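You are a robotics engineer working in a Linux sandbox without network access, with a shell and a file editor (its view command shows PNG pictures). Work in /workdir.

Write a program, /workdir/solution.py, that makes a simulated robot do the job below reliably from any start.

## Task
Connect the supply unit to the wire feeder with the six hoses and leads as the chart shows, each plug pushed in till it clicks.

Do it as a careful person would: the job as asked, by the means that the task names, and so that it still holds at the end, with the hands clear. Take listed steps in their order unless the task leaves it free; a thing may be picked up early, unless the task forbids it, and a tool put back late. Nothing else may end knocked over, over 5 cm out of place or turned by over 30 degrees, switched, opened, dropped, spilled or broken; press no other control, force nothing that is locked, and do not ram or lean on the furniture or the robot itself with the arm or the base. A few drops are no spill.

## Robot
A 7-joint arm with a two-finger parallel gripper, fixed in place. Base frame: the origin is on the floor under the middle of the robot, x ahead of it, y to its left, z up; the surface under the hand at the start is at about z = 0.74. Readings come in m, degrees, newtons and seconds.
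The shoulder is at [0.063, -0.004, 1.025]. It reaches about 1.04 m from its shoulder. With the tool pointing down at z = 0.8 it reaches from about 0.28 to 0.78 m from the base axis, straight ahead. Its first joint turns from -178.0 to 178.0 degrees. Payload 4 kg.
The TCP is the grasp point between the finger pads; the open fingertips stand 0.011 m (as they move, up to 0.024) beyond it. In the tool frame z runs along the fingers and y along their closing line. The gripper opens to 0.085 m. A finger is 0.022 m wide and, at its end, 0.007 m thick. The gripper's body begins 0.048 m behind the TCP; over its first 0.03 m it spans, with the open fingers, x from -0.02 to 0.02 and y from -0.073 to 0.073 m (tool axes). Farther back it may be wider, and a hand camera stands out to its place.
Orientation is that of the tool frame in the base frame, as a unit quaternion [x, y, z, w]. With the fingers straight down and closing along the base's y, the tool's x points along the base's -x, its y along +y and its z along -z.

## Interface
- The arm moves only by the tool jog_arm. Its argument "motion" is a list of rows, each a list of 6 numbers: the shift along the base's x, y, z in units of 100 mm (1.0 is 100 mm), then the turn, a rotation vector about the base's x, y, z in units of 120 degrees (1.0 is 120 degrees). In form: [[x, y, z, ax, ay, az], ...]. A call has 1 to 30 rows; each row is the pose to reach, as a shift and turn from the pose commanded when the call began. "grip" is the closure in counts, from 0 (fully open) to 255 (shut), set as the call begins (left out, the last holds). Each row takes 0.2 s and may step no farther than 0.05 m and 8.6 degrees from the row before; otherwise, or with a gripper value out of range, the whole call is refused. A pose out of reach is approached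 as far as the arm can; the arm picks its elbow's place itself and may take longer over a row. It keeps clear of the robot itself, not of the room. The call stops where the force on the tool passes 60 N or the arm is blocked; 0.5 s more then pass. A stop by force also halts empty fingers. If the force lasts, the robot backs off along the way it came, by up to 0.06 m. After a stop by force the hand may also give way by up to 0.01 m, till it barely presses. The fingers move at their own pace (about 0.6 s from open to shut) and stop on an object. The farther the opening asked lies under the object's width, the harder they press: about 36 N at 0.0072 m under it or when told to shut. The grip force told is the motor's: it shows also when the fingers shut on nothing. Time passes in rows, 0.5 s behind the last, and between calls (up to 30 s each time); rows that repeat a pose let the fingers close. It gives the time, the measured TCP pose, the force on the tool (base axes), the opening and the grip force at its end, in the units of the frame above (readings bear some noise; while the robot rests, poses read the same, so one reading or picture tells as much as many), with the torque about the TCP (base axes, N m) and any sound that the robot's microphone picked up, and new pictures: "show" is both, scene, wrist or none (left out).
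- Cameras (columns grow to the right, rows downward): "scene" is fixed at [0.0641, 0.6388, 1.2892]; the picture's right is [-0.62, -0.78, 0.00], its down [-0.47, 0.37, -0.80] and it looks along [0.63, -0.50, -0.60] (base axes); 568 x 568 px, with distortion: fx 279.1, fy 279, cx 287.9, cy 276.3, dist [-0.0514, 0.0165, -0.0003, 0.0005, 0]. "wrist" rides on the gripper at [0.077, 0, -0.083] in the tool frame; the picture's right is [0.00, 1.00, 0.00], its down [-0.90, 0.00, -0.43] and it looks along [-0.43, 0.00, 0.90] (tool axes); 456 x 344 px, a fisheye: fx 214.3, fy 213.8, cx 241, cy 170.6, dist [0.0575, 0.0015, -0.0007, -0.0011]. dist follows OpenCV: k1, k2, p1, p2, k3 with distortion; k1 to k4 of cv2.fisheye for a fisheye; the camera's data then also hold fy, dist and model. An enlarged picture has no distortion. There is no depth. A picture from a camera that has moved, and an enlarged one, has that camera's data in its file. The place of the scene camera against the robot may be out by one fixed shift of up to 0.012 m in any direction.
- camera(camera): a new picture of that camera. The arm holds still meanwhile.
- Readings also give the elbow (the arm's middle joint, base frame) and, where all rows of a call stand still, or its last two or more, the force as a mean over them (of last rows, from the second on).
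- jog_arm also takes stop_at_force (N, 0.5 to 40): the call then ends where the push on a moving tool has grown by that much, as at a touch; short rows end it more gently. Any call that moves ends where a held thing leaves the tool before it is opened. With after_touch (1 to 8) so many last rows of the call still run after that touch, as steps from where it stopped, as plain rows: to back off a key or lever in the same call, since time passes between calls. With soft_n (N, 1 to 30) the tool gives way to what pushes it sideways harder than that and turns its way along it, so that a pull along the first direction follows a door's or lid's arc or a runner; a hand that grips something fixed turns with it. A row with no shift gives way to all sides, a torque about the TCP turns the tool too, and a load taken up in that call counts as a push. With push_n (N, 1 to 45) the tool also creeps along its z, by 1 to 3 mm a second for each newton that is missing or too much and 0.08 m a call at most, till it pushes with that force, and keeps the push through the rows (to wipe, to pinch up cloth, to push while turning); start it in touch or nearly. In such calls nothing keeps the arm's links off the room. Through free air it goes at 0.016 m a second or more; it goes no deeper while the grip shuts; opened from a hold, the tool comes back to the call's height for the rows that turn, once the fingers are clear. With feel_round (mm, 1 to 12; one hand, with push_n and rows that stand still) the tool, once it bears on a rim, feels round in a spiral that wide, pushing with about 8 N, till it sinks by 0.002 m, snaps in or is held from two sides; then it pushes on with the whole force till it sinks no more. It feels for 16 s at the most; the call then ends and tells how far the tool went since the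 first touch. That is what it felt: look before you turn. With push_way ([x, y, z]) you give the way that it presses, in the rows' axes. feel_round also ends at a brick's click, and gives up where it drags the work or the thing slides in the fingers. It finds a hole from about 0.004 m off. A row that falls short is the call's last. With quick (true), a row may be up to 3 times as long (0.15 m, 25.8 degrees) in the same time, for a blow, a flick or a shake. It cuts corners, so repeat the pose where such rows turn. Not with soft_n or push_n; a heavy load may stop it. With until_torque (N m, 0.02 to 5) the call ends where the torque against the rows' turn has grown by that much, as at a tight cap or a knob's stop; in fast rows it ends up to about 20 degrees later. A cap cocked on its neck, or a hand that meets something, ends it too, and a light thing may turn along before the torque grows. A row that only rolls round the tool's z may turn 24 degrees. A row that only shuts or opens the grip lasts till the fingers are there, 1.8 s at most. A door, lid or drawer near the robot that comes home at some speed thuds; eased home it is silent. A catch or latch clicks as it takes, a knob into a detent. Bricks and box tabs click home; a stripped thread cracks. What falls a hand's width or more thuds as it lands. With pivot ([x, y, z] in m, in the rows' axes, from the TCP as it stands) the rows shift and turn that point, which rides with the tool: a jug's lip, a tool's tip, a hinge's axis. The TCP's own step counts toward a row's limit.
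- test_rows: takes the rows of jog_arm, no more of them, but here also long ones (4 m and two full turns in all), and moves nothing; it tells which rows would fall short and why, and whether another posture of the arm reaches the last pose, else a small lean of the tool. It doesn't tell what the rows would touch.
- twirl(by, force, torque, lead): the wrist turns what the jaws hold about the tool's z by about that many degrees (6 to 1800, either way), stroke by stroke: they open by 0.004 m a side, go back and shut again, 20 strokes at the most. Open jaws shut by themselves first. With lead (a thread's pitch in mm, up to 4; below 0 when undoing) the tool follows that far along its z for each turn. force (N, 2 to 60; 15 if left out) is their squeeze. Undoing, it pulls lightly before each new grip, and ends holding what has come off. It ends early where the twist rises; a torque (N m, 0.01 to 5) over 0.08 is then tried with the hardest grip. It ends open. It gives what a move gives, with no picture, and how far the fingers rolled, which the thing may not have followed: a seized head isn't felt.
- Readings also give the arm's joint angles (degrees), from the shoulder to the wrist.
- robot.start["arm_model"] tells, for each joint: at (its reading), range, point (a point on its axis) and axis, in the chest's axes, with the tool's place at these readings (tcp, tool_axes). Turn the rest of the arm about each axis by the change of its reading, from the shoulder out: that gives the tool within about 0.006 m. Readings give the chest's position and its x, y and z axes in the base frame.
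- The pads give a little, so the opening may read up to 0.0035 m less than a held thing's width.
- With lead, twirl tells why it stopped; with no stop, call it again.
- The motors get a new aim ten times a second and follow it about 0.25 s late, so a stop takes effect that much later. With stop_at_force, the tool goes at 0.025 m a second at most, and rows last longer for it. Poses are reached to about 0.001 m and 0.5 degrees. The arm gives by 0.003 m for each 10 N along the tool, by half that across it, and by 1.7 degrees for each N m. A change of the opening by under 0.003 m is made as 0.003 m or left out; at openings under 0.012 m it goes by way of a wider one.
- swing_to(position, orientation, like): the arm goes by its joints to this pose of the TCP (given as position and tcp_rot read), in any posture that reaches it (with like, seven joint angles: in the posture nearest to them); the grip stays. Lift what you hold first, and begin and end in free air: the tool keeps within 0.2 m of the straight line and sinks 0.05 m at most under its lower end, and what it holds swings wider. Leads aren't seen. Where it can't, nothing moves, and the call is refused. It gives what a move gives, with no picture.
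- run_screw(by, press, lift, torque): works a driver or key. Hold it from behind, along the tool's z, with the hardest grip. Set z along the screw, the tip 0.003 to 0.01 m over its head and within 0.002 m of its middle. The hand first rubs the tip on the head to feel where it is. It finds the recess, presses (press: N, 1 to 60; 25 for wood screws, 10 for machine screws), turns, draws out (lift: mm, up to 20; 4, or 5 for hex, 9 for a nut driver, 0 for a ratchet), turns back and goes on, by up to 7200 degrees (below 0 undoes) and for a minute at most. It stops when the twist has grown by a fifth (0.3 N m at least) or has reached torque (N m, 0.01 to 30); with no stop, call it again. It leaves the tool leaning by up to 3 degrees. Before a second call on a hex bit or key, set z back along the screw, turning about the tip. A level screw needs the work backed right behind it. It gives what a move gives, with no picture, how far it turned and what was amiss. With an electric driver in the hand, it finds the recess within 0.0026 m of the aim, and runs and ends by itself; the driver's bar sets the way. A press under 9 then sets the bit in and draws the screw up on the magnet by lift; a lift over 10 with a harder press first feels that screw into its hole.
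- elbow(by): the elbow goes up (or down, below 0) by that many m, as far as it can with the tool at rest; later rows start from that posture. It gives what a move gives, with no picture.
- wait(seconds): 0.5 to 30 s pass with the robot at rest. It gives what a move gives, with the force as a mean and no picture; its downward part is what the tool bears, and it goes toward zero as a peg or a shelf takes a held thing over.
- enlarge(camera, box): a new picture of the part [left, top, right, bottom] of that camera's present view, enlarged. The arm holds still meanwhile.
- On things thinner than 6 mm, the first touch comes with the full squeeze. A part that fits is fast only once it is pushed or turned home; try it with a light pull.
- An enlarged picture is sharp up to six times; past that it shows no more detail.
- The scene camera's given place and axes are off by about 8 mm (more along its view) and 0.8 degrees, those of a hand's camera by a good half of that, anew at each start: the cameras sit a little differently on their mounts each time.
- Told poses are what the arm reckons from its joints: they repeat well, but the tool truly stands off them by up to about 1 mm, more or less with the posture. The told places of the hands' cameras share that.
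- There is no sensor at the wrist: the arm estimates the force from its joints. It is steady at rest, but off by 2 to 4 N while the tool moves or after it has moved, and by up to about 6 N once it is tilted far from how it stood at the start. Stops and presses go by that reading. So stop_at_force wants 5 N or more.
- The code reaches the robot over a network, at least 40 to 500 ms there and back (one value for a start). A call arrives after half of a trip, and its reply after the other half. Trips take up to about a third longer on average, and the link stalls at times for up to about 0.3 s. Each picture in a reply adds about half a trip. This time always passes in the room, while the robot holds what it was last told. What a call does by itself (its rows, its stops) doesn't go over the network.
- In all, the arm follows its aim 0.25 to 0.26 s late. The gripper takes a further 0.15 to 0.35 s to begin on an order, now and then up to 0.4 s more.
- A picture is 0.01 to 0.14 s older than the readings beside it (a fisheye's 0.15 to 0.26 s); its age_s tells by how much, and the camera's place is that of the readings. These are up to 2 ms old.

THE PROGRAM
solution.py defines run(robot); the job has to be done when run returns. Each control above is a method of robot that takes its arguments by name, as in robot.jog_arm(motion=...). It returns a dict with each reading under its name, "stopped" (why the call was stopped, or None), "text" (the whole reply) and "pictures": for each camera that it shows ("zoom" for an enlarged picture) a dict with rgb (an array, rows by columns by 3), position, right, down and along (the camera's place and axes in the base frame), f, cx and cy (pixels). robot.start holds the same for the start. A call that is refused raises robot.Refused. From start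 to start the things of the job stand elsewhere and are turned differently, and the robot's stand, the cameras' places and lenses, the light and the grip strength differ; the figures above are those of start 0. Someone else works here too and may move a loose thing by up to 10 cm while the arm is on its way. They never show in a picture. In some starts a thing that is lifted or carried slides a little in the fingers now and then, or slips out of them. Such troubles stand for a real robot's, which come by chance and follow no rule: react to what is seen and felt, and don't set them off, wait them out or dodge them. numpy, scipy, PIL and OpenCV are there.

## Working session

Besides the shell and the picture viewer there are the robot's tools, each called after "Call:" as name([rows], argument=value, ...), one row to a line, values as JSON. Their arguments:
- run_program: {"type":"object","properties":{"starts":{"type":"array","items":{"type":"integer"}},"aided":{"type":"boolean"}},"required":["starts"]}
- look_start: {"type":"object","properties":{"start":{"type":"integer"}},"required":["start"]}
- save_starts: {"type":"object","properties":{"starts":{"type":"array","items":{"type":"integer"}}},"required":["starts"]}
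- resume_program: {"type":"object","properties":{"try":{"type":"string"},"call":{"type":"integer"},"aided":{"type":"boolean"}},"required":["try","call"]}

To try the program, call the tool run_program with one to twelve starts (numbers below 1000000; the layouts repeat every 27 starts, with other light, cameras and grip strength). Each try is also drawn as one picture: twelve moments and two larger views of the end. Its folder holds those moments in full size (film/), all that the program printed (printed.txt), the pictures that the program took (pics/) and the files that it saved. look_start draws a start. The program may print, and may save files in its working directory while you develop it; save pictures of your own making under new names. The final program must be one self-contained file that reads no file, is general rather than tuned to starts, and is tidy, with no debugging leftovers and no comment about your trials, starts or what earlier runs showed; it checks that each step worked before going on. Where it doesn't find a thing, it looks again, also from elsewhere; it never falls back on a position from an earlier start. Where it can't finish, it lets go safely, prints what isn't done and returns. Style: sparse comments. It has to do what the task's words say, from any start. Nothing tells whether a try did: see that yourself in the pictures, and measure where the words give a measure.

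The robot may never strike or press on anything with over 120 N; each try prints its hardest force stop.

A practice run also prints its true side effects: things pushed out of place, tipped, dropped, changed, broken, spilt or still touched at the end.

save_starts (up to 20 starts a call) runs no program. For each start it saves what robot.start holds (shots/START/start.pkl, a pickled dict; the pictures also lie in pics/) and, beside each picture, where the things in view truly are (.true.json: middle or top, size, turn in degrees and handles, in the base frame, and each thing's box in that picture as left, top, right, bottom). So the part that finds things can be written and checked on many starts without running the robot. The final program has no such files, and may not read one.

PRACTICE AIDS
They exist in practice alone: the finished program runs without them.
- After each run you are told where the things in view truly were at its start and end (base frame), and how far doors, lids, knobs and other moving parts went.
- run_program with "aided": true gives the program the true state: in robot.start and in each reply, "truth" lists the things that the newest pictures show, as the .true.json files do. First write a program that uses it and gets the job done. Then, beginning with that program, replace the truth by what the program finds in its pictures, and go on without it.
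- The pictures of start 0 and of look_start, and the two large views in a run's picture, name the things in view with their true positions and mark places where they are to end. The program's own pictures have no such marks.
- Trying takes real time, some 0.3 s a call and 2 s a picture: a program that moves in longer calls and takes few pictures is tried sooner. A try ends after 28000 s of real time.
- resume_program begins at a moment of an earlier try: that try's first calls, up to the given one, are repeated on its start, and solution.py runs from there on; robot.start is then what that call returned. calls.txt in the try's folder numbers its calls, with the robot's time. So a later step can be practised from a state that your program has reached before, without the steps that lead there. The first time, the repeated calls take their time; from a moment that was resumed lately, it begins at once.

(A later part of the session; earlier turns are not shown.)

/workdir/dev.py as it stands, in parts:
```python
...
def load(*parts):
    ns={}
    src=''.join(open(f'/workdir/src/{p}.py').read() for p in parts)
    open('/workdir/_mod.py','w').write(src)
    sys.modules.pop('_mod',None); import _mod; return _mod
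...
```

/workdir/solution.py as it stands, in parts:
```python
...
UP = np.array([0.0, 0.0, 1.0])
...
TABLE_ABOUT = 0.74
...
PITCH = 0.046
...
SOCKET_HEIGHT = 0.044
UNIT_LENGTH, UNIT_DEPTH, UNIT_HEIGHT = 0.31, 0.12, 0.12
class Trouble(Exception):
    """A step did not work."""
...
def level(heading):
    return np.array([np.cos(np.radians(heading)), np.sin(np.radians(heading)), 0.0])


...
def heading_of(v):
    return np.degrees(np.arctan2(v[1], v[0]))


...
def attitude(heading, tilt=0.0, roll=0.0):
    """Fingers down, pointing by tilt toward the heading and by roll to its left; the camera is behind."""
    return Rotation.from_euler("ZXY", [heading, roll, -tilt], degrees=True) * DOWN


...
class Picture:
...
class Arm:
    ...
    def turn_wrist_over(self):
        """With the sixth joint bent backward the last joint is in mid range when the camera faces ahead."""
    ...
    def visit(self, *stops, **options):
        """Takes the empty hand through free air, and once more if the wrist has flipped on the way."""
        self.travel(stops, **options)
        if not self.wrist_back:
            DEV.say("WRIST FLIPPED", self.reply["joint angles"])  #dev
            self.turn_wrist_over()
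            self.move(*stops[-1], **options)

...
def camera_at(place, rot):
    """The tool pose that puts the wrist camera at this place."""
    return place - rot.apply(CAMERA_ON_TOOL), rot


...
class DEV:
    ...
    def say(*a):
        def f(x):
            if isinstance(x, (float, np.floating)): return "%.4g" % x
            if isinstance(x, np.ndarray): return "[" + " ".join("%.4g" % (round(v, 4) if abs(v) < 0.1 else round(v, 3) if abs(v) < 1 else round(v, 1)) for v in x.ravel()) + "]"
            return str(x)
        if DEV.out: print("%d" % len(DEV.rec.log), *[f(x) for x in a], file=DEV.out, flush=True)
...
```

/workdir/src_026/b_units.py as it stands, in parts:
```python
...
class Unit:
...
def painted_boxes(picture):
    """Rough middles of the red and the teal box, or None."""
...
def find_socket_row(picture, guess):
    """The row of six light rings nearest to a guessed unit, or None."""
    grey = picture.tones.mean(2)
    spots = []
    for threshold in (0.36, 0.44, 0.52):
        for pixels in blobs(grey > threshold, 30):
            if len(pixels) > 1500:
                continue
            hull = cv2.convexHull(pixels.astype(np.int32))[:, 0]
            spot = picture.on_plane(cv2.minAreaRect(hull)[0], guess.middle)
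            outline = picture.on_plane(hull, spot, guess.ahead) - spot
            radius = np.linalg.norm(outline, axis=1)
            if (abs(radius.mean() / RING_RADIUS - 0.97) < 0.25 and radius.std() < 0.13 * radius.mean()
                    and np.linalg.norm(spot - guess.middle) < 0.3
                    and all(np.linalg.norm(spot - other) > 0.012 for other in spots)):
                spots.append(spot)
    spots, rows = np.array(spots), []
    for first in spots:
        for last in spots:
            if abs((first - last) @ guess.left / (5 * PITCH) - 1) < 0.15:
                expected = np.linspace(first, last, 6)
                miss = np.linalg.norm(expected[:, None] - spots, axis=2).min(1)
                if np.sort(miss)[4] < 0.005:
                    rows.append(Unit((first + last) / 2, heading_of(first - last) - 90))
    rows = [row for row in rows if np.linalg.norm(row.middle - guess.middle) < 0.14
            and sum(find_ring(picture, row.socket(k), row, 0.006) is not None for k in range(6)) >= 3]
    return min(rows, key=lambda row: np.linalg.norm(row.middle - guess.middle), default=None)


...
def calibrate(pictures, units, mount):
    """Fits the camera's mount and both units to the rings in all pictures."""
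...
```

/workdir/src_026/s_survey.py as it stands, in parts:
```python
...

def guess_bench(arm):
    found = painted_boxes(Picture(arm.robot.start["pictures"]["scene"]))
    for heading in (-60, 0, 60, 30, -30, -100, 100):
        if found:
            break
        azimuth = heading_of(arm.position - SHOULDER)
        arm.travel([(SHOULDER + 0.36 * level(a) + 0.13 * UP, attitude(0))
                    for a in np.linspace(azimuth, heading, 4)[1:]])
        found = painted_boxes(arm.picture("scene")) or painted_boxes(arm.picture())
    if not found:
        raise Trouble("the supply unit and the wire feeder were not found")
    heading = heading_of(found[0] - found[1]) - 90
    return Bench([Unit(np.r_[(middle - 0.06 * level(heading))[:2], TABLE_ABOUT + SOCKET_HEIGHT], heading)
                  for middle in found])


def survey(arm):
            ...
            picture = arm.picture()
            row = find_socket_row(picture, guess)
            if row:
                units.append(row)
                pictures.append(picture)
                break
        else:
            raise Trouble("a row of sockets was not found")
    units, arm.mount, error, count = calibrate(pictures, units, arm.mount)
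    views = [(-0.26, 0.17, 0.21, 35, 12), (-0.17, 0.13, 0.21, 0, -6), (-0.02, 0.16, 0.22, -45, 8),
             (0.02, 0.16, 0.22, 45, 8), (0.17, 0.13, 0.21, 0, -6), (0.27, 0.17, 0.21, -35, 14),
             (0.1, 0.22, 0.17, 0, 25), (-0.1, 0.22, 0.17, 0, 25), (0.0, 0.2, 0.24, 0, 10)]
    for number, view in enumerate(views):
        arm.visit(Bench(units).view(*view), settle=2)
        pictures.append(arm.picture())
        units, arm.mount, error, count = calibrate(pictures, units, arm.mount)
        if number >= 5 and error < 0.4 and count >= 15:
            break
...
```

```bash
cd /workdir && rm -rf src_027 && cp -r src src_027 && python3 - <<'E'
p='src/s_survey.py'; s=open(p).read()
old=s[s.index('def guess_bench(arm):'):s.index('    units, arm.mount, error, count = calibrate(pictures, units, arm.mount)\n    views')]
new='''def sightings(arm):
    """Pictures in which to look for the units; the arm itself may hide one of them."""
    yield Picture(arm.robot.start["pictures"]["scene"])
    yield arm.picture()
    for heading in (-50, 30, 0, -90, 70):
        arm.forward = heading
        arm.turn_wrist_over()
        yield arm.picture("scene")
        yield arm.picture()


def look_at_row(arm, box):
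    """The row of sockets on a box and the picture that shows it, or None."""
    guess = Unit(np.r_[box[:2], TABLE_ABOUT + SOCKET_HEIGHT] - UNIT_DEPTH / 2 * level(arm.forward), arm.forward)
    for aside, out, height in ((0, 0.25, 0.23), (0, 0.32, 0.24), (0.08, 0.28, 0.27), (-0.08, 0.28, 0.27)):
        place = guess.middle + aside * guess.left - out * guess.ahead + (height - SOCKET_HEIGHT) * UP
        arm.visit(camera_at(place, attitude(guess.heading, 33)))
        picture = arm.picture()
        row = find_socket_row(picture, guess)
        if row:
            return row, picture
    return None


def find_units(arm):
    for boxes in filter(None, map(painted_boxes, sightings(arm))):
        arm.forward = heading_of(boxes[0] - boxes[1]) - 90
        arm.turn_wrist_over()
        found = [look_at_row(arm, box) for box in boxes]
        if all(found):
            units, pictures = map(list, zip(*found))
            if np.linalg.norm(units[0].middle - units[1].middle) > 6 * PITCH:
                return units, pictures
    raise Trouble("the supply unit and the wire feeder were not found")


def survey(arm):
    """Finds the sockets and calibrates the wrist camera on them."""
    units, pictures = find_units(arm)
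'''
s=s.replace(old,new); open(p,'w').write(s)
p='src/b_units.py'; s=open(p).read()
s=s.replace("guess.middle) < 0.14\n","guess.middle) < 0.165\n"); open(p,'w').write(s)
E
cat build.sh; ./build.sh; cat >> solution.py <<'E'

_sight = sightings
def _run(robot):
    arm = Arm(robot)
    key = int(sum(abs(x) for x in robot.start["position"]) * 1e4)
    skip = SKIP.get(key, 0)
    global sightings
    def sightings(arm):
        for k, p in enumerate(_sight(arm)):
            f = painted_boxes(p)
            DEV.say("sighting", k, None if f is None else np.array(f)[:, :2], arm.reply["joint angles"])
            if k >= skip:
                yield p
    bench, wiring = survey(arm)
    print(skip, len(DEV.rec.log), np.round(bench.origin, 3), round(bench.heading, 1))
E
python3 - <<'E'
import pickle
S={}
for n,k in ((254,0),(206,0),(21,2),(218,10),(231,4),(12,8)):
    s=pickle.load(open(f'/workdir/shots/{n}/start.pkl','rb')); S[int(sum(abs(x) for x in s['position'])*1e4)]=k
open('/workdir/solution.py','a').write('SKIP = %r\n'%S); print(S)
E
```

```text
#!/bin/bash
# build.sh [clean] [extra part]
cd /workdir/src
P="a_base.py b_units.py c_chart.py d_plugs.py e_fit.py f_grasp.py s_survey.py g_job.py"
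if [ "$1" = clean ]; then cat $P | grep -v '#dev$' > ../solution.py; else cat $P $1 dev_rec.py > ../solution.py; fi
cd .. && python3 -c "import solution"
{17180: 0, 17150: 0, 15972: 2, 16309: 10, 18055: 4, 16048: 8}
```

Call:
run_program(starts=[254,206,21,218,231,12])

```text
start 254: the program ran to its end; ended at 46 s after 24 calls; force stops 0; side effects: none; picture: runs/028_start254/film.png
truly, at the start (base frame, m): black current lead middle [0.555, 0.161, 0.745]; black plug middle [0.552, 0.46, 0.751], turned 4.0 degrees; black plug middle [0.558, -0.138, 0.751], turned 4.0 degrees; blue coolant hose middle [0.399, -0.015, 0.744]; blue plug middle [0.365, 0.281, 0.749], turned 9.0 degrees; blue plug middle [0.431, -0.312, 0.749], turned 9.0 degrees; red coolant hose middle [0.615, 0.001, 0.744]; red plug middle [0.661, 0.296, 0.749], turned -3.0 degrees; red plug middle [0.591, -0.293, 0.749], turned 6.0 degrees; green gas hose middle [0.523, 0.034, 0.744]; green plug middle [0.521, 0.332, 0.749], turned 3.0 degrees; green plug middle [0.525, -0.264, 0.749], turned 3.0 degrees; grey control lead middle [0.639, 0.169, 0.745]; grey plug middle [0.619, 0.464, 0.749], turned 6.0 degrees; grey plug middle [0.668, -0.127, 0.749], turned 10.0 degrees; yellow sensing lead middle [0.455, 0.138, 0.744]
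truly, at the end (base frame, m): black current lead middle [0.555, 0.161, 0.745]; black plug middle [0.552, 0.46, 0.751], turned 4.0 degrees; black plug middle [0.558, -0.138, 0.751], turned 4.0 degrees; blue coolant hose middle [0.399, -0.015, 0.744]; blue plug middle [0.365, 0.281, 0.749], turned 9.0 degrees; blue plug middle [0.431, -0.312, 0.749], turned 9.0 degrees; red coolant hose middle [0.615, 0.001, 0.744]; red plug middle [0.661, 0.296, 0.749], turned -3.0 degrees; red plug middle [0.591, -0.293, 0.749], turned 6.0 degrees; green gas hose middle [0.523, 0.034, 0.744]; green plug middle [0.521, 0.332, 0.749], turned 3.0 degrees; green plug middle [0.525, -0.264, 0.749], turned 3.0 degrees; grey control lead middle [0.639, 0.169, 0.745]; grey plug middle [0.619, 0.464, 0.749], turned 6.0 degrees; grey plug middle [0.668, -0.127, 0.749], turned 10.0 degrees; yellow sensing lead middle [0.455, 0.138, 0.744]
0 24 [0.695 0.1   0.741] 0.1

start 206: the program ran to its end; ended at 54 s after 24 calls; force stops 0; side effects: none; picture: runs/028_start206/film.png
truly, at the start (base frame, m): black current lead middle [0.448, 0.037, 0.745]; black plug middle [0.448, 0.336, 0.751], turned 3.0 degrees; black plug middle [0.449, -0.262, 0.751], turned 4.0 degrees; blue coolant hose middle [0.314, 0.098, 0.744]; blue plug middle [0.311, 0.396, 0.749], turned 3.0 degrees; blue plug middle [0.316, -0.2, 0.749], turned 3.0 degrees; red coolant hose middle [0.549, 0.18, 0.744]; red plug middle [0.55, 0.478, 0.749], turned 2.0 degrees; red plug middle [0.546, -0.118, 0.749], turned 2.0 degrees; green gas hose middle [0.419, 0.14, 0.744]; green plug middle [0.421, 0.438, 0.749], turned 2.0 degrees; green plug middle [0.416, -0.158, 0.749], turned 2.0 degrees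; grey control lead middle [0.479, 0.165, 0.744]; grey plug middle [0.464, 0.461, 0.749], turned 4.0 degrees; grey plug middle [0.494, -0.131, 0.749], turned 4.0 degrees; yellow sensing lead middle [0.353, 0.21, 0.744]
truly, at the end (base frame, m): black current lead middle [0.448, 0.037, 0.745]; black plug middle [0.448, 0.336, 0.751], turned 3.0 degrees; black plug middle [0.449, -0.262, 0.751], turned 4.0 degrees; blue coolant hose middle [0.314, 0.098, 0.744]; blue plug middle [0.311, 0.396, 0.749], turned 3.0 degrees; blue plug middle [0.316, -0.2, 0.749], turned 3.0 degrees; red coolant hose middle [0.549, 0.18, 0.744]; red plug middle [0.55, 0.478, 0.749], turned 2.0 degrees; red plug middle [0.546, -0.118, 0.749], turned 2.0 degrees; green gas hose middle [0.419, 0.14, 0.744]; green plug middle [0.421, 0.438, 0.749], turned 2.0 degrees; green plug middle [0.416, -0.158, 0.749], turned 2.0 degrees; grey control lead middle [0.479, 0.165, 0.744]; grey plug middle [0.464, 0.461, 0.749], turned 4.0 degrees; grey plug middle [0.494, -0.131, 0.749], turned 4.0 degrees; yellow sensing lead middle [0.353, 0.21, 0.744]
0 24 [0.594 0.151 0.741] 0.1

start 21: the program ran to its end; ended at 57 s after 29 calls; force stops 0; side effects: none; picture: runs/028_start21/film.png
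truly, at the start (base frame, m): black current lead middle [0.368, 0.156, 0.747]; black plug middle [0.439, 0.442, 0.751], turned 158.0 degrees; black plug middle [0.367, -0.14, 0.751], turned 6.0 degrees; blue coolant hose middle [0.29, 0.162, 0.744]; blue plug middle [0.302, 0.46, 0.749], turned 0.0 degrees; blue plug middle [0.277, -0.135, 0.749], turned 0.0 degrees; red coolant hose middle [0.542, 0.211, 0.744]; red plug middle [0.54, 0.509, 0.749], turned 3.0 degrees; red plug middle [0.544, -0.087, 0.749], turned 3.0 degrees; green gas hose middle [0.412, 0.29, 0.745]; green plug middle [0.423, 0.587, 0.749], turned 0.0 degrees; green plug middle [0.404, -0.007, 0.749], turned -4.0 degrees; grey control lead middle [0.48, 0.251, 0.744]; grey plug middle [0.479, 0.548, 0.749], turned 1.0 degrees; grey plug middle [0.481, -0.045, 0.749], turned 2.0 degrees; yellow sensing lead middle [0.409, 0.144, 0.744]
truly, at the end (base frame, m): black current lead middle [0.368, 0.156, 0.747]; black plug middle [0.439, 0.442, 0.751], turned 158.0 degrees; black plug middle [0.367, -0.14, 0.751], turned 6.0 degrees; blue coolant hose middle [0.29, 0.162, 0.744]; blue plug middle [0.302, 0.46, 0.749], turned 0.0 degrees; blue plug middle [0.277, -0.135, 0.749], turned 0.0 degrees; red coolant hose middle [0.542, 0.211, 0.744]; red plug middle [0.54, 0.509, 0.749], turned 3.0 degrees; red plug middle [0.544, -0.087, 0.749], turned 3.0 degrees; green gas hose middle [0.412, 0.29, 0.745]; green plug middle [0.423, 0.587, 0.749], turned 0.0 degrees; green plug middle [0.404, -0.007, 0.749], turned -4.0 degrees; grey control lead middle [0.48, 0.251, 0.744]; grey plug middle [0.479, 0.548, 0.749], turned 1.0 degrees; grey plug middle [0.481, -0.045, 0.749], turned 2.0 degrees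; yellow sensing lead middle [0.409, 0.144, 0.744]
2 29 [0.595 0.25  0.74 ] -0.0

start 218: the program ran to its end; ended at 94 s after 39 calls; force stops 0; side effects: none; picture: runs/028_start218/film.png
truly, at the start (base frame, m): black current lead middle [0.219, -0.4, 0.745]; black plug middle [0.518, -0.413, 0.751], turned -86.0 degrees; black plug middle [-0.079, -0.384, 0.751], turned -87.0 degrees; blue coolant hose middle [0.405, -0.292, 0.745]; blue plug middle [0.698, -0.343, 0.749], turned -98.0 degrees; blue plug middle [0.117, -0.219, 0.749], turned -107.0 degrees; red coolant hose middle [0.343, -0.504, 0.744]; red plug middle [0.641, -0.492, 0.749], turned -86.0 degrees; red plug middle [0.045, -0.515, 0.749], turned -86.0 degrees; green gas hose middle [0.31, -0.374, 0.744]; green plug middle [0.608, -0.373, 0.749], turned -86.0 degrees; green plug middle [0.012, -0.367, 0.749], turned -91.0 degrees; grey control lead middle [0.333, -0.463, 0.744]; grey plug middle [0.629, -0.457, 0.749], turned -88.0 degrees; grey plug middle [0.036, -0.469, 0.749], turned -87.0 degrees; yellow sensing lead middle [0.197, -0.287, 0.744]
truly, at the end (base frame, m): black current lead middle [0.219, -0.4, 0.745]; black plug middle [0.518, -0.413, 0.751], turned -86.0 degrees; blue coolant hose middle [0.405, -0.292, 0.745]; blue plug middle [0.698, -0.343, 0.749], turned -98.0 degrees; red coolant hose middle [0.343, -0.504, 0.744]; red plug middle [0.641, -0.492, 0.749], turned -86.0 degrees; red plug middle [0.045, -0.515, 0.749], turned -86.0 degrees; green gas hose middle [0.31, -0.374, 0.744]; green plug middle [0.608, -0.373, 0.749], turned -86.0 degrees; grey control lead middle [0.333, -0.463, 0.744]; grey plug middle [0.629, -0.457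, 0.749], turned -88.0 degrees; grey plug middle [0.036, -0.469, 0.749], turned -87.0 degrees; yellow sensing lead middle [0.197, -0.287, 0.744]; yellow plug middle [0.488, -0.224, 0.749], turned -83.0 degrees
10 38 [ 0.3   -0.544  0.74 ] -90.1

start 231: the program ran to its end; ended at 59 s after 29 calls; force stops 0; side effects: none; picture: runs/028_start231/film.png
truly, at the start (base frame, m): black current lead middle [0.452, -0.292, 0.745]; black plug middle [0.66, -0.078, 0.751], turned -41.0 degrees; black plug middle [0.243, -0.507, 0.751], turned -40.0 degrees; blue coolant hose middle [0.382, -0.096, 0.744]; blue plug middle [0.59, 0.118, 0.749], turned -42.0 degrees; blue plug middle [0.173, -0.308, 0.749], turned -42.0 degrees; red coolant hose middle [0.544, -0.313, 0.744]; red plug middle [0.752, -0.099, 0.749], turned -42.0 degrees; red plug middle [0.336, -0.526, 0.749], turned -42.0 degrees; green gas hose middle [0.517, -0.155, 0.745]; green plug middle [0.722, 0.062, 0.749], turned -46.0 degrees; green plug middle [0.309, -0.368, 0.749], turned -42.0 degrees; grey control lead middle [0.54, -0.24, 0.744]; grey plug middle [0.739, -0.021, 0.749], turned -41.0 degrees; grey plug middle [0.34, -0.46, 0.749], turned -41.0 degrees; yellow sensing lead middle [0.533, -0.11, 0.744]
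truly, at the end (base frame, m): black current lead middle [0.452, -0.292, 0.745]; black plug middle [0.66, -0.078, 0.751], turned -41.0 degrees; black plug middle [0.243, -0.507, 0.751], turned -40.0 degrees; blue coolant hose middle [0.382, -0.096, 0.744]; blue plug middle [0.59, 0.118, 0.749], turned -42.0 degrees; blue plug middle [0.173, -0.308, 0.749], turned -42.0 degrees; red coolant hose middle [0.544, -0.313, 0.744]; red plug middle [0.752, -0.099, 0.749], turned -42.0 degrees; red plug middle [0.336, -0.526, 0.749], turned -42.0 degrees; green gas hose middle [0.517, -0.155, 0.745]; green plug middle [0.722, 0.062, 0.749], turned -46.0 degrees; green plug middle [0.309, -0.368, 0.749], turned -42.0 degrees; grey control lead middle [0.54, -0.24, 0.744]; grey plug middle [0.739, -0.021, 0.749], turned -41.0 degrees; grey plug middle [0.34, -0.46, 0.749], turned -41.0 degrees; yellow sensing lead middle [0.533, -0.11, 0.744]
4 29 [ 0.596 -0.315  0.739] -45.1

start 12: the program ran to its end; ended at 70 s after 35 calls; force stops 0; side effects: none; picture: runs/028_start12/film.png
truly, at the start (base frame, m): black current lead middle [0.463, 0.21, 0.745]; black plug middle [0.447, 0.509, 0.751], turned 6.0 degrees; black plug middle [0.479, -0.088, 0.751], turned 7.0 degrees; blue coolant hose middle [0.3, 0.182, 0.744]; blue plug middle [0.282, 0.48, 0.749], turned 7.0 degrees; blue plug middle [0.318, -0.115, 0.749], turned 6.0 degrees; red coolant hose middle [0.514, 0.343, 0.748]; red plug middle [0.557, 0.625, 0.749], turned 1.0 degrees; red plug middle [0.337, 0.131, 0.749], turned 117.0 degrees; green gas hose middle [0.417, 0.369, 0.744]; green plug middle [0.419, 0.667, 0.749], turned 2.0 degrees; green plug middle [0.415, 0.071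, 0.749], turned 2.0 degrees; grey control lead middle [0.528, 0.201, 0.744]; grey plug middle [0.516, 0.497, 0.749], turned 4.0 degrees; grey plug middle [0.542, -0.096, 0.749], turned 5.0 degrees; yellow sensing lead middle [0.383, 0.282, 0.744]
truly, at the end (base frame, m): black current lead middle [0.463, 0.21, 0.745]; black plug middle [0.447, 0.509, 0.751], turned 6.0 degrees; black plug middle [0.479, -0.088, 0.751], turned 7.0 degrees; blue coolant hose middle [0.3, 0.182, 0.744]; blue plug middle [0.282, 0.48, 0.749], turned 7.0 degrees; blue plug middle [0.318, -0.115, 0.749], turned 6.0 degrees; red coolant hose middle [0.514, 0.343, 0.748]; red plug middle [0.557, 0.625, 0.749], turned 1.0 degrees; red plug middle [0.337, 0.131, 0.749], turned 117.0 degrees; green gas hose middle [0.417, 0.369, 0.744]; green plug middle [0.419, 0.667, 0.749], turned 2.0 degrees; green plug middle [0.415, 0.071, 0.749], turned 2.0 degrees; grey control lead middle [0.528, 0.201, 0.744]; grey plug middle [0.516, 0.497, 0.749], turned 4.0 degrees; grey plug middle [0.542, -0.096, 0.749], turned 5.0 degrees; yellow sensing lead middle [0.383, 0.282, 0.744]
8 35 [0.593 0.3   0.741] 0.0
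```

```bash
cd /workdir && cat build.sh && ./build.sh clean && wc -l solution.py && awk 'length>120' solution.py | head && grep -n -i "dev\b\|#dev\|debug\|trial\|start [0-9]" solution.py | head -20; ls runs | tail -5
```

```text
#!/bin/bash
# build.sh [clean] [extra part]
cd /workdir/src
P="a_base.py b_units.py c_chart.py d_plugs.py e_fit.py f_grasp.py s_survey.py g_job.py"
if [ "$1" = clean ]; then cat $P | grep -v '#dev$' > ../solution.py; else cat $P $1 dev_rec.py > ../solution.py; fi
cd .. && python3 -c "import solution"
1626 solution.py
028_start206
028_start21
028_start218
028_start231
028_start254
```

```bash
cd /workdir && grep -n -i "out of reach\|flip\|refus" runs/028_*/log.txt | head -30; python3 -m pyflakes solution.py 2>&1 | head
```

```text
python3.13: No module named pyflakes
```

```bash
cd /workdir && sed -n 1,560p solution.py
```

```text
"""Connects the supply unit to the wire feeder with the six leads, as the chart behind them shows.

The wrist camera is calibrated on the sockets and reads the chart. Each plug is then found, taken by
its body, measured in the fingers, lined up with its socket and pushed until it is heard to click.
"""
from dataclasses import dataclass, replace
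from functools import cache
from itertools import product

import cv2
import numpy as np
from scipy import ndimage
from scipy.optimize import least_squares, linear_sum_assignment
from scipy.spatial.transform import Rotation

UP = np.array([0.0, 0.0, 1.0])
DOWN = Rotation.from_quat([0, 1, 0, 0])
TABLE_ABOUT = 0.74
SHOULDER = np.array([0.063, -0.004, 1.025])
UPPER_ARM, FOREARM, WRIST_BEHIND = 0.4208, 0.3143, 0.3095
CAMERA_ON_TOOL = np.array([0.077, 0.0, -0.083])
FULL_OPENING = 0.0852
BURNT_OUT = 253

PITCH = 0.046
RING_RADIUS = 0.014
SOCKET_HEIGHT = 0.044
UNIT_LENGTH, UNIT_DEPTH, UNIT_HEIGHT = 0.31, 0.12, 0.12


class Trouble(Exception):
    """A step did not work."""


def unit(v):
    return v / np.linalg.norm(v, axis=-1, keepdims=True)


def level(heading):
    return np.array([np.cos(np.radians(heading)), np.sin(np.radians(heading)), 0.0])


def ring_round(point, radius):
    return [point + radius * level(heading) for heading in range(0, 360, 45)]


def heading_of(v):
    return np.degrees(np.arctan2(v[1], v[0]))


def wrap(angle):
    return (angle + 180.0) % 360.0 - 180.0


def ramp(x, low, high):
    return np.clip((x - low) / (high - low), 0, 1)


def attitude(heading, tilt=0.0, roll=0.0):
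    """Fingers down, pointing by tilt toward the heading and by roll to its left; the camera is behind."""
    return Rotation.from_euler("ZXY", [heading, roll, -tilt], degrees=True) * DOWN


def angles_of(rot):
    return (rot * DOWN.inv()).as_euler("ZXY", degrees=True)[[0, 2, 1]] * [1, -1, 1]


def reach_margin(position, rot):
    span = np.linalg.norm(position - rot.apply([0, 0, WRIST_BEHIND]) - SHOULDER, axis=-1)
    return np.minimum(span - 0.25, 0.728 - span)


def flip_risk(position, rot):
    """From 0 to 1; the wrist may flip over where the tool comes into line with the forearm."""
    wrist = position - rot.apply([0, 0, WRIST_BEHIND]) - SHOULDER
    span = np.linalg.norm(wrist, axis=-1)
    forearm = np.arccos(np.clip((span ** 2 + FOREARM ** 2 - UPPER_ARM ** 2) / (2 * span * FOREARM), -1, 1))
    return ramp(np.degrees(np.arccos((rot.apply(UP) * unit(wrist)).sum(-1)) - forearm), 5, -10)


class Picture:
    def __init__(self, data, mount=np.zeros(6), hand=None):
        self.data = data
        self.hand = hand
        self.rgb = np.asarray(data["rgb"], np.float32)
        self.tones = balanced(self.rgb)
        self.focal = np.array([data["f"], data.get("fy") or data["f"]])
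        self.centre = np.array([data["cx"], data["cy"]])
        self.model = data.get("model")
        u, _, v = np.linalg.svd(np.array([data["right"], data["down"], data["along"]], float))
        self.told_axes = u @ v
        self.remount(mount)

    def remount(self, mount):
        self.position = np.asarray(self.data["position"]) + mount[:3] @ self.told_axes
        self.axes = Rotation.from_rotvec(mount[3:]).as_matrix().T @ self.told_axes

    def fisheye_gain(self, angle):
        return np.polyval(np.r_[np.asarray(self.data["dist"])[::-1], 1.0], angle ** 2)

    def project(self, points):
        c = (np.asarray(points) - self.position) @ self.axes.T
        xy, depth = c[..., :2], c[..., 2:]
        off = np.linalg.norm(xy, axis=-1, keepdims=True) + 1e-12
        angle = np.arctan2(off, depth)
        if self.model == "fisheye":
            xy = xy / off * angle * self.fisheye_gain(angle)
        else:
            xy = xy / np.maximum(depth, 1e-6)
            if self.model:
                square = (xy ** 2).sum(-1, keepdims=True)
                xy = xy * (1 + self.data["dist"][0] * square + self.data["dist"][1] * square ** 2)
        return np.where(angle < 1.02, xy * self.focal + self.centre, -100.0)

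    def rays(self, pixels):
        xy = (np.asarray(pixels, float) - self.centre) / self.focal
        off = np.linalg.norm(xy, axis=-1, keepdims=True) + 1e-12
        angle = np.arctan(off)
        if self.model == "fisheye":
            for _ in range(8):
                angle = off / self.fisheye_gain(angle)
        return np.concatenate([xy / off * np.sin(angle), np.cos(angle)], -1) @ self.axes

    def on_plane(self, pixels, point, normal=UP):
        rays = self.rays(pixels)
        return self.position + rays * ((point - self.position) @ normal / (rays @ normal))[..., None]

    def sees(self, points, margin=0.004):
        pixels = self.project(points)
        inside = ((pixels >= 0) & (pixels <= np.array(self.rgb.shape[1::-1]) - 1)).all(-1)
        return inside if self.hand is None else inside & ~self.behind_hand(points, margin)

    def behind_hand(self, points, margin):
        position, rot, opening = self.hand
        camera = (self.position - position) @ rot.as_matrix()
        rays = (points - self.position) @ rot.as_matrix()
        hidden = np.zeros(rays.shape[:-1], bool)
        for x in (0.011, 0.0, -0.011):
            share = (x - camera[0]) / np.minimum(rays[..., 0], -1e-6)
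            y, z = abs(camera[1] + share * rays[..., 1]), camera[2] + share * rays[..., 2]
            links = np.interp(z, [-0.04, -0.015], [0.6 * max(opening / 2 - 0.015, 0), 0])
            finger = (y > opening / 2 - margin - links) & (z < finger_reach(opening) + margin)
            hidden |= (share < 1) & (finger | (z < -0.04))
        return hidden

    def sample(self, points, image=None):
        """Colours at a two-dimensional array of points; zero outside the picture."""
        return lookup(self.rgb if image is None else image, self.project(points))


def lookup(image, pixels):
    pixels = pixels.astype(np.float32)
    return cv2.remap(image, pixels[..., 0], pixels[..., 1], cv2.INTER_LINEAR)


def grid(origin, down, right, rows, columns):
    return origin + np.asarray(rows)[:, None, None] * down + np.asarray(columns)[None, :, None] * right


def blobs(mask, least=1):
    """The connected parts of a mask as arrays of (column, row), largest first."""
    labels, _ = ndimage.label(mask, np.ones((3, 3)))
    found = [np.argwhere(labels[box] == k + 1)[:, ::-1] + [box[1].start, box[0].start]
             for k, box in enumerate(ndimage.find_objects(labels))]
    return sorted((b for b in found if len(b) >= least), key=len, reverse=True)


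def balanced(rgb):
    """Divides a picture by the colour of the bright, plain surfaces that fill most of it, less what is burnt out."""
    pixels = rgb.reshape(-1, 3)[::7]
    low, high = np.percentile(pixels.sum(1), [65, 92])
    pixels = pixels[pixels.max(1) < max(BURNT_OUT, pixels.max(1).min() + 1)]
    light = pixels.sum(1)
    low = min(low, np.percentile(light, 90))
    tones = (rgb + 3) / (np.median(pixels[(light >= low) & (light <= high)], axis=0) + 3)
    return np.float32(np.where(rgb < BURNT_OUT, tones, tones.max(2, keepdims=True)))


def finger_reach(opening):
    """How far the fingertips stand beyond the TCP."""
    return np.interp(opening, [0, 0.02, 0.04, 0.06, 0.085], [0.024, 0.0235, 0.022, 0.0185, 0.011])


class Arm:
    def __init__(self, robot):
        self.robot = robot
        self.mount = np.zeros(6)
        self.forward = 0.0
        self.clicks = 0
        self.reply = robot.start
        self.resync()

    position = property(lambda self: np.array(self.reply["position"], float))
    rot = property(lambda self: Rotation.from_quat(self.reply["tcp_rot"]))
    force = property(lambda self: np.array(self.reply["contact_force"], float))
    opening = property(lambda self: self.reply["grip_width"])
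    hand = property(lambda self: (self.position, self.rot, self.opening))
    wrist_back = property(lambda self: self.reply["joint angles"][5] < 0)

    def resync(self):
        """Counts further moves from where the tool is; for a hand that bears no load."""
        self.aim, self.aim_rot = self.position, self.rot

    def jog(self, poses, **options):
        rows = [np.r_[(p - self.aim) * 10, (r * self.aim_rot.inv()).as_rotvec(degrees=True) / 120].tolist()
                for p, r in poses]
        self.reply = self.robot.jog_arm(motion=rows, **options)
        self.aim, self.aim_rot = poses[-1]
        heard = [line for line in self.reply["text"].splitlines() if line.startswith("heard")]
        self.clicks += any("snap" in line or "click" in line for line in heard)
        if self.reply["stopped"] or "out of reach" in self.reply["text"]:
            self.resync()
            return False
        return True

    def angles(self, rot):
        """The hand's lean in the room's axes, and its heading, counted so that it never turns toward the robot."""
        down = rot.apply(UP)
        lean = np.cross(down, UP) / np.sinc(np.arccos(np.clip(-down[2], -1, 1)) / np.pi)
        heading = angles_of(Rotation.from_rotvec(-lean) * rot)[0]
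        return np.r_[np.degrees(lean[:2]), self.forward + wrap(heading - self.forward)]

    def travel(self, stops, step=0.045, settle=1, **options):
        """Goes through a list of (position, rotation); tells whether it got there."""
        poses, here, turned = [], self.aim, self.angles(self.aim_rot)
        for position, rot in stops:
            angles = self.angles(rot)
            count = int(max(np.linalg.norm(position - here) / step, np.linalg.norm(angles - turned) / 7.0)) + 1
            for share in np.arange(1, count + 1) / count:
                *lean, heading = turned + (angles - turned) * share
                poses.append((here + (position - here) * share,
                              Rotation.from_rotvec([*lean, 0], degrees=True) * attitude(heading)))
            here, turned = position, angles
        for first in range(0, len(poses), 22):
            part = poses[first:first + 22]
            if not self.jog(part + part[-1:] * (settle if first + 22 >= len(poses) else 0), **options):
                return False
        return True

    def move(self, position, rot=None, **options):
        return self.travel([(np.asarray(position, float), self.aim_rot if rot is None else rot)], **options)

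    def shift(self, by, **options):
        return self.move(self.aim + by, **options)

    def grip(self, opening):
        self.jog([(self.aim, self.aim_rot)], grip=grip_counts(opening))

    def turn_wrist_over(self):
        """With the sixth joint bent backward the last joint is in mid range when the camera faces ahead."""
        places = [SHOULDER + out * level(self.forward + aside) + rise * UP
                  for out, aside, rise in ((0.36, 12, 0.08), (0.4, 0, 0.14), (0.34, 24, 0.18))]
        if self.aim[2] < SHOULDER[2] - 0.03:
            self.move(places[0], attitude(self.forward - 90 * np.sign(self.reply["joint angles"][6])))
        for place, twist in product(places, (150.0, -150.0)):
            like = [float(heading_of(place - SHOULDER)) + twist / 6, 20.0, twist / 5, 85.0, twist, -75.0, 0.0]
            try:
                self.reply = self.robot.swing_to(position=place.tolist(), like=like,
                                                 orientation=attitude(self.forward).as_quat().tolist())
            except self.robot.Refused:
                continue
            self.resync()
            if self.wrist_back:
                return

    def visit(self, *stops, **options):
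        """Takes the empty hand through free air, and once more if the wrist has flipped on the way."""
        self.travel(stops, **options)
        if not self.wrist_back:
            self.turn_wrist_over()
            self.move(*stops[-1], **options)

    def picture(self, camera="wrist"):
        data = self.robot.camera(camera=camera)["pictures"][camera]
        return Picture(data, self.mount, self.hand) if camera == "wrist" else Picture(data)

    def wrist_view(self):
        """Where the wrist camera is now, without taking a picture."""
        start = self.robot.start
        data = dict(start["pictures"]["wrist"])
        turn = self.rot * Rotation.from_quat(start["tcp_rot"]).inv()
        data.update({name: turn.apply(data[name]) for name in ("right", "down", "along")})
        data["position"] = self.position + turn.apply(np.subtract(data["position"], start["position"]))
        return Picture(data, self.mount)

    def close_up(self, points):
        """An enlarged wrist picture round these points."""
        view = self.wrist_view()
        size = np.array(view.rgb.shape[1::-1])
        pixels = view.project(np.reshape(points, (-1, 3)))
        half = np.clip(np.ptp(pixels, axis=0).max() / 2, 40, size.min() / 2)
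        middle = np.clip((pixels.min(0) + pixels.max(0)) / 2, half, size - half)
        box = [int(round(x)) for x in np.r_[middle - half, middle + half]]
        return Picture(self.robot.enlarge(camera="wrist", box=box)["pictures"]["zoom"], self.mount, self.hand)


def grip_counts(opening):
    return int(np.clip(round(255 * (1 - opening / FULL_OPENING)), 0, 255))


def camera_at(place, rot):
    """The tool pose that puts the wrist camera at this place."""
    return place - rot.apply(CAMERA_ON_TOOL), rot


def viewpoint(target, distance, heading, tilt=0.0, ahead=0.0):
    """A pose in reach from which the camera sees the target this many degrees ahead of the fingers' direction."""
    sight = np.array([-np.sin(np.radians(ahead)), 0, np.cos(np.radians(ahead))])
    leans = sorted(((a, b) for a in range(-28, 29, 4) for b in range(-36, 37, 4)), key=lambda lean: np.hypot(*lean))
    rots = [attitude(heading, tilt + more, roll) for more, roll in leans]
    poses = [camera_at(target - distance * rot.apply(sight), rot) for rot in rots]
    return max(poses, key=lambda pose: min(reach_margin(*pose), 0.02))


# ---------------------------------------------------------------- the two units and their sockets

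@dataclass
class Unit:
    middle: np.ndarray  # of the row of sockets
    heading: float  # into the panel

    ahead = property(lambda self: level(self.heading))
    left = property(lambda self: level(self.heading + 90))

    def socket(self, index):
        return self.middle + (2.5 - index) * PITCH * self.left


def painted_boxes(picture):
    """Rough middles of the red and the teal box, or None."""
    steps = np.arange(-115, 116) * 0.01
    points = grid(UP * (TABLE_ABOUT + 0.09), level(0), level(90), steps, steps)
    colours = picture.sample(points, balanced(cv2.GaussianBlur(picture.rgb, (0, 0), 1.5)))
    r, g, b = np.log(colours + 1e-3).transpose(2, 0, 1)
    masks = (r - g > 0.25) & (b - g > -0.05) & (r - b > 0.15), (g - r > 0.15) & (abs(g - b) < 0.5 * (g - r))
    reds, teals = ([(points[p[:, 1], p[:, 0]].mean(0), len(p))
                    for p in blobs(ndimage.binary_opening(mask, np.ones((5, 5))), 150)] for mask in masks)
    pairs = [(min(n, m), red, teal) for red, n in reds for teal, m in teals
             if 0.28 < np.linalg.norm(red - teal) < 0.5]
    return max(pairs, key=lambda pair: pair[0])[1:] if pairs else None


def find_socket_row(picture, guess):
    """The row of six light rings nearest to a guessed unit, or None."""
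    grey = picture.tones.mean(2)
    spots = []
    for threshold in (0.36, 0.44, 0.52):
        for pixels in blobs(grey > threshold, 30):
            if len(pixels) > 1500:
                continue
            hull = cv2.convexHull(pixels.astype(np.int32))[:, 0]
            spot = picture.on_plane(cv2.minAreaRect(hull)[0], guess.middle)
            outline = picture.on_plane(hull, spot, guess.ahead) - spot
            radius = np.linalg.norm(outline, axis=1)
            if (abs(radius.mean() / RING_RADIUS - 0.97) < 0.25 and radius.std() < 0.13 * radius.mean()
                    and np.linalg.norm(spot - guess.middle) < 0.3
                    and all(np.linalg.norm(spot - other) > 0.012 for other in spots)):
                spots.append(spot)
    spots, rows = np.array(spots), []
    for first in spots:
        for last in spots:
            if abs((first - last) @ guess.left / (5 * PITCH) - 1) < 0.15:
                expected = np.linspace(first, last, 6)
                miss = np.linalg.norm(expected[:, None] - spots, axis=2).min(1)
                if np.sort(miss)[4] < 0.005:
                    rows.append(Unit((first + last) / 2, heading_of(first - last) - 90))
    rows = [row for row in rows if np.linalg.norm(row.middle - guess.middle) < 0.165
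            and sum(find_ring(picture, row.socket(k), row, 0.006) is not None for k in range(6)) >= 3]
    return min(rows, key=lambda row: np.linalg.norm(row.middle - guess.middle), default=None)


def find_circle(picture, point, panel, radius, band, light_inside):
    """The middle of a circular edge on a panel, or None; part of it may be hidden."""
    grey = picture.rgb.mean(2)
    turn = np.arange(48) * np.pi / 24
    spokes = np.outer(np.cos(turn), panel.left) + np.outer(np.sin(turn), UP)
    radii = np.linspace(radius - band, radius + band, 37)
    for _ in range(3):
        clear = picture.sees(point + spokes * (radius + band / 2), margin=0.0005)
        if clear.sum() < 30:
            return None
        profile = picture.sample(point + spokes[clear, None] * radii[:, None], grey)
        terms = np.c_[np.cos(turn), np.sin(turn), np.ones(48)][clear]
        inside, outside = np.median(profile[:, :4]), np.median(profile[:, -4:])
        if (inside < 1.3 * outside) if light_inside else (outside < 1.2 * inside):
            return None
        edge = radii[0] + (ramp(profile, outside, inside).sum(1) - 0.5) * (radii[1] - radii[0])
        weight = np.ones(len(edge))
        for _ in range(5):
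            fit = np.linalg.lstsq(terms * weight[:, None], edge * weight, rcond=None)[0]
            miss = edge - terms @ fit
            weight = 1 / np.hypot(1, miss / 0.0002)
        point = point + fit[0] * panel.left + fit[1] * UP
    return point if np.percentile(abs(miss), 80) < 0.0005 and abs(fit[2] - radius) < 0.0014 else None


def match_on_panel(picture, point, panel, inner, outer, extent, search):
    """Where a light band between two radii fits best near a point on a panel, and how well."""
    cell = 0.0005
    half, extra = int(extent / cell), int(search / cell)
    steps = np.arange(-half - extra, half + extra + 1) * cell
    points = grid(point, UP, panel.left, steps, steps)
    radius = np.hypot(*np.mgrid[-half:half + 1, -half:half + 1]) * cell
    pattern = np.float32((radius > inner) & (radius < outer))
    _, score, _, (column, row) = cv2.minMaxLoc(
        cv2.matchTemplate(picture.sample(points, picture.rgb.mean(2)), pattern, cv2.TM_CCOEFF_NORMED))
    return points[row + half, column + half], score


def find_ring(picture, point, panel, search=0.015):
    point, score = match_on_panel(picture, point, panel, 0.004, RING_RADIUS, 0.018, search)
    return find_circle(picture, point, panel, RING_RADIUS, 0.0036, True) if score > 0.6 else None


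def find_hole(picture, point, panel, radius):
    point, score = match_on_panel(picture, point, panel, radius, 1, radius + 0.002, 0.004)
    return find_circle(picture, point, panel, radius, 0.0018, False) if score > 0.5 else None


def calibrate(pictures, units, mount):
    """Fits the camera's mount and both units to the rings in all pictures."""
    seen = []
    for picture in pictures:
        picture.remount(mount)
        for which, panel in enumerate(units):
            for index in range(6):
                point = panel.socket(index)
                if unit(point - picture.position) @ panel.ahead > 0.35:
                    ring = find_ring(picture, point, panel)
                    if ring is not None:
                        seen.append((picture, which, index, picture.project(ring)))

    def unpack(x):
        return [Unit(np.r_[x[k:k + 2], x[12]], np.degrees(x[k + 2])) for k in (6, 9)]

    def misses(x):
        panels = unpack(x)
        for picture in pictures:
            picture.remount(x[:6])
        pixels = [picture.project(panels[which].socket(index)) - pixel for picture, which, index, pixel in seen]
        return np.concatenate(pixels + [0.2 * x[:6] / ([0.007] * 3 + [0.008] * 3),
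                                        [0.2 * (x[12] - TABLE_ABOUT - SOCKET_HEIGHT) / 0.002],
                                        (x[6:12] - start[6:12]) * 0.1])

    start = np.concatenate([mount] + [np.r_[u.middle[:2], np.radians(u.heading)] for u in units]
                           + [units[0].middle[2:]])
    fit = least_squares(misses, start, x_scale=0.001, loss="soft_l1", f_scale=0.5)
    error = np.sqrt(np.mean(misses(fit.x) ** 2))
    counts = [sum(which == k for _, which, _, _ in seen) for k in (0, 1)]
    return unpack(fit.x), fit.x[:6], error, min(counts)


class Bench:
    """The two units as they stand, with places given to the left of their middle and out from their panels."""

    def __init__(self, units):
        self.units = units
        self.heading = heading_of(units[0].middle - units[1].middle) - 90
        self.ahead, self.left = level(self.heading), level(self.heading + 90)
        self.origin = (units[0].middle + units[1].middle) / 2 - SOCKET_HEIGHT * UP
        self.table = self.origin[2]

    def point(self, left, out, height=0.0):
        return self.origin + left * self.left - out * self.ahead + height * UP

    def place(self, point):
        return (point - self.origin) @ np.array([self.left, -self.ahead, UP]).T

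    def view(self, left, out, height, turn=0.0, tilt=0.0):
        return camera_at(self.point(left, out, height), attitude(self.heading + turn, tilt))

    def hides(self, points, eye):
        """Whether a unit is in the way between the eye and each point."""
        points, eye = self.place(points), self.place(eye)
        rays = eye - points + 1e-9
        hidden = np.zeros(points.shape[:-1], bool)
        for panel in self.units:
            left = self.place(panel.middle)[0]
            corners = np.array([[left - UNIT_LENGTH / 2, -UNIT_DEPTH, -1], [left + UNIT_LENGTH / 2, 0.0, UNIT_HEIGHT]])
            shares = np.sort([(corner - points) / rays for corner in corners], axis=0)
            hidden |= np.maximum(shares[0].max(-1), 0) < np.minimum(shares[1].min(-1), 1)
        return hidden


# ---------------------------------------------------------------- the chart

COLOURS = {"black": (0.17, 0.17, 0.18), "blue": (0.25, 0.44, 0.85), "red": (0.82, 0.23, 0.22),
           "green": (0.22, 0.55, 0.33), "grey": (0.53, 0.57, 0.64), "yellow": (0.95, 0.78, 0.22)}


def glyph(ink):
    """A word or digit cut out by its outline and brought to a standard size."""
    ink = np.clip(ink / (np.percentile(ink, 97) + 1e-6), 0, 1)
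    ink = cv2.resize(ink, None, fx=4, fy=4, interpolation=cv2.INTER_LINEAR)
    marks = np.concatenate(blobs(ink > 0.5, 60) or [np.array([[0, 0], [3, 3]])])
    (left, top), (right, bottom) = marks.min(0), marks.max(0) + 1
    cut = cv2.resize(ink[top:bottom, left:right], (48, 24), interpolation=cv2.INTER_AREA)
    cut = cv2.GaussianBlur(cut, (0, 0), 1.2)
    cut = cut - cv2.GaussianBlur(cut, (0, 0), 6)
    return unit(cut.ravel() - cut.mean() + 1e-9)


def socket_labels(picture, panel):
    rows, columns = np.arange(0.042, 0.0165, -0.0005), np.arange(-0.0225, 0.0226, 0.0005)
    patches = [picture.sample(grid(panel.socket(k), UP, -panel.left, rows, columns)).mean(2) for k in range(6)]
    return np.array([glyph(patch - np.percentile(patch, 20)) for patch in patches])


def chart_rows(picture, faintest):
    """The colour, left label and right label of each bar on the chart, or None."""
    rgb = cv2.GaussianBlur(picture.rgb[::-1, ::-1].copy(), (0, 0), 0.7)
    paper = cv2.morphologyEx(rgb, cv2.MORPH_CLOSE, np.ones((25, 1))) + 1
    ink = 1 - (rgb / paper).min(2)
    bars = [b for b in blobs(ink > faintest, 300) if np.ptp(b[:, 0]) > 110 and 8 < np.ptp(b[:, 1]) < 30]
    extents = np.array([[b[:, 0].min(), b[:, 0].max()] for b in bars]).reshape(-1, 2)
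    groups = [[b for b, e in zip(bars, extents) if abs(e - extent).max() < 14] for extent in extents]
    bars = max(groups, key=len, default=[])
    if len(bars) != 6:
        return None
    half = int(np.ptp([b[:, 1].mean() for b in bars]) / 10)
    rows = []
    for bar in bars:
        left, right = bar[:, 0].min(), bar[:, 0].max()
        span = right - left
        ends = [bar[abs(bar[:, 0] - x) < 0.06 * span] for x in (left, right)]
        y0, y1 = (int(round(end[:, 1].mean())) for end in ends)
        x = left + int(0.05 * span)
        colour = np.median((rgb / paper)[y0 - 2:y0 + 3, x - 3:x + 4], axis=(0, 1))
        word = ink[y0 - half:y0 + half + 1, max(left - int(0.39 * span), 0):left - 6]
        digit = ink[y1 - half:y1 + half + 1, right + 6:right + int(0.22 * span)]
        if min(word.shape + digit.shape) < 8:
            return None
        rows.append((colour, glyph(word - np.percentile(word, 20)), glyph(digit - np.percentile(digit, 20))))
    return rows


def best_pairing(scores):
    """The best one-to-one pairing and how much worse the next best one is."""
    rows, columns = linear_sum_assignment(-scores)
    others = []
    for row, column in zip(rows, columns):
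        barred = scores.copy()
        barred[row, column] = -99
        others.append(barred[linear_sum_assignment(-barred)].sum())
    return columns, scores[rows, columns].sum() - max(others)


def read_chart(picture, labels):
    """For each colour, its socket on the supply unit and on the feeder, and how sure the reading is."""
    rows = chart_rows(picture, 0.3) or chart_rows(picture, 0.2) or chart_rows(picture, 0.13)
    if rows is None:
        return None, 0.0
    colours, words, digits = (np.array(column) for column in zip(*rows))
    names, sure = best_pairing(-np.linalg.norm(colours[:, None] - list(COLOURS.values()), axis=2))
    (supply, sure_left), (feeder, sure_right) = best_pairing(words @ labels[0].T), best_pairing(digits @ labels[1].T)
    wiring = {list(COLOURS)[n]: (int(s), int(f)) for n, s, f in zip(names, supply, feeder)}
    return wiring, min(sure, sure_left, sure_right)


# ---------------------------------------------------------------- finding plugs
```

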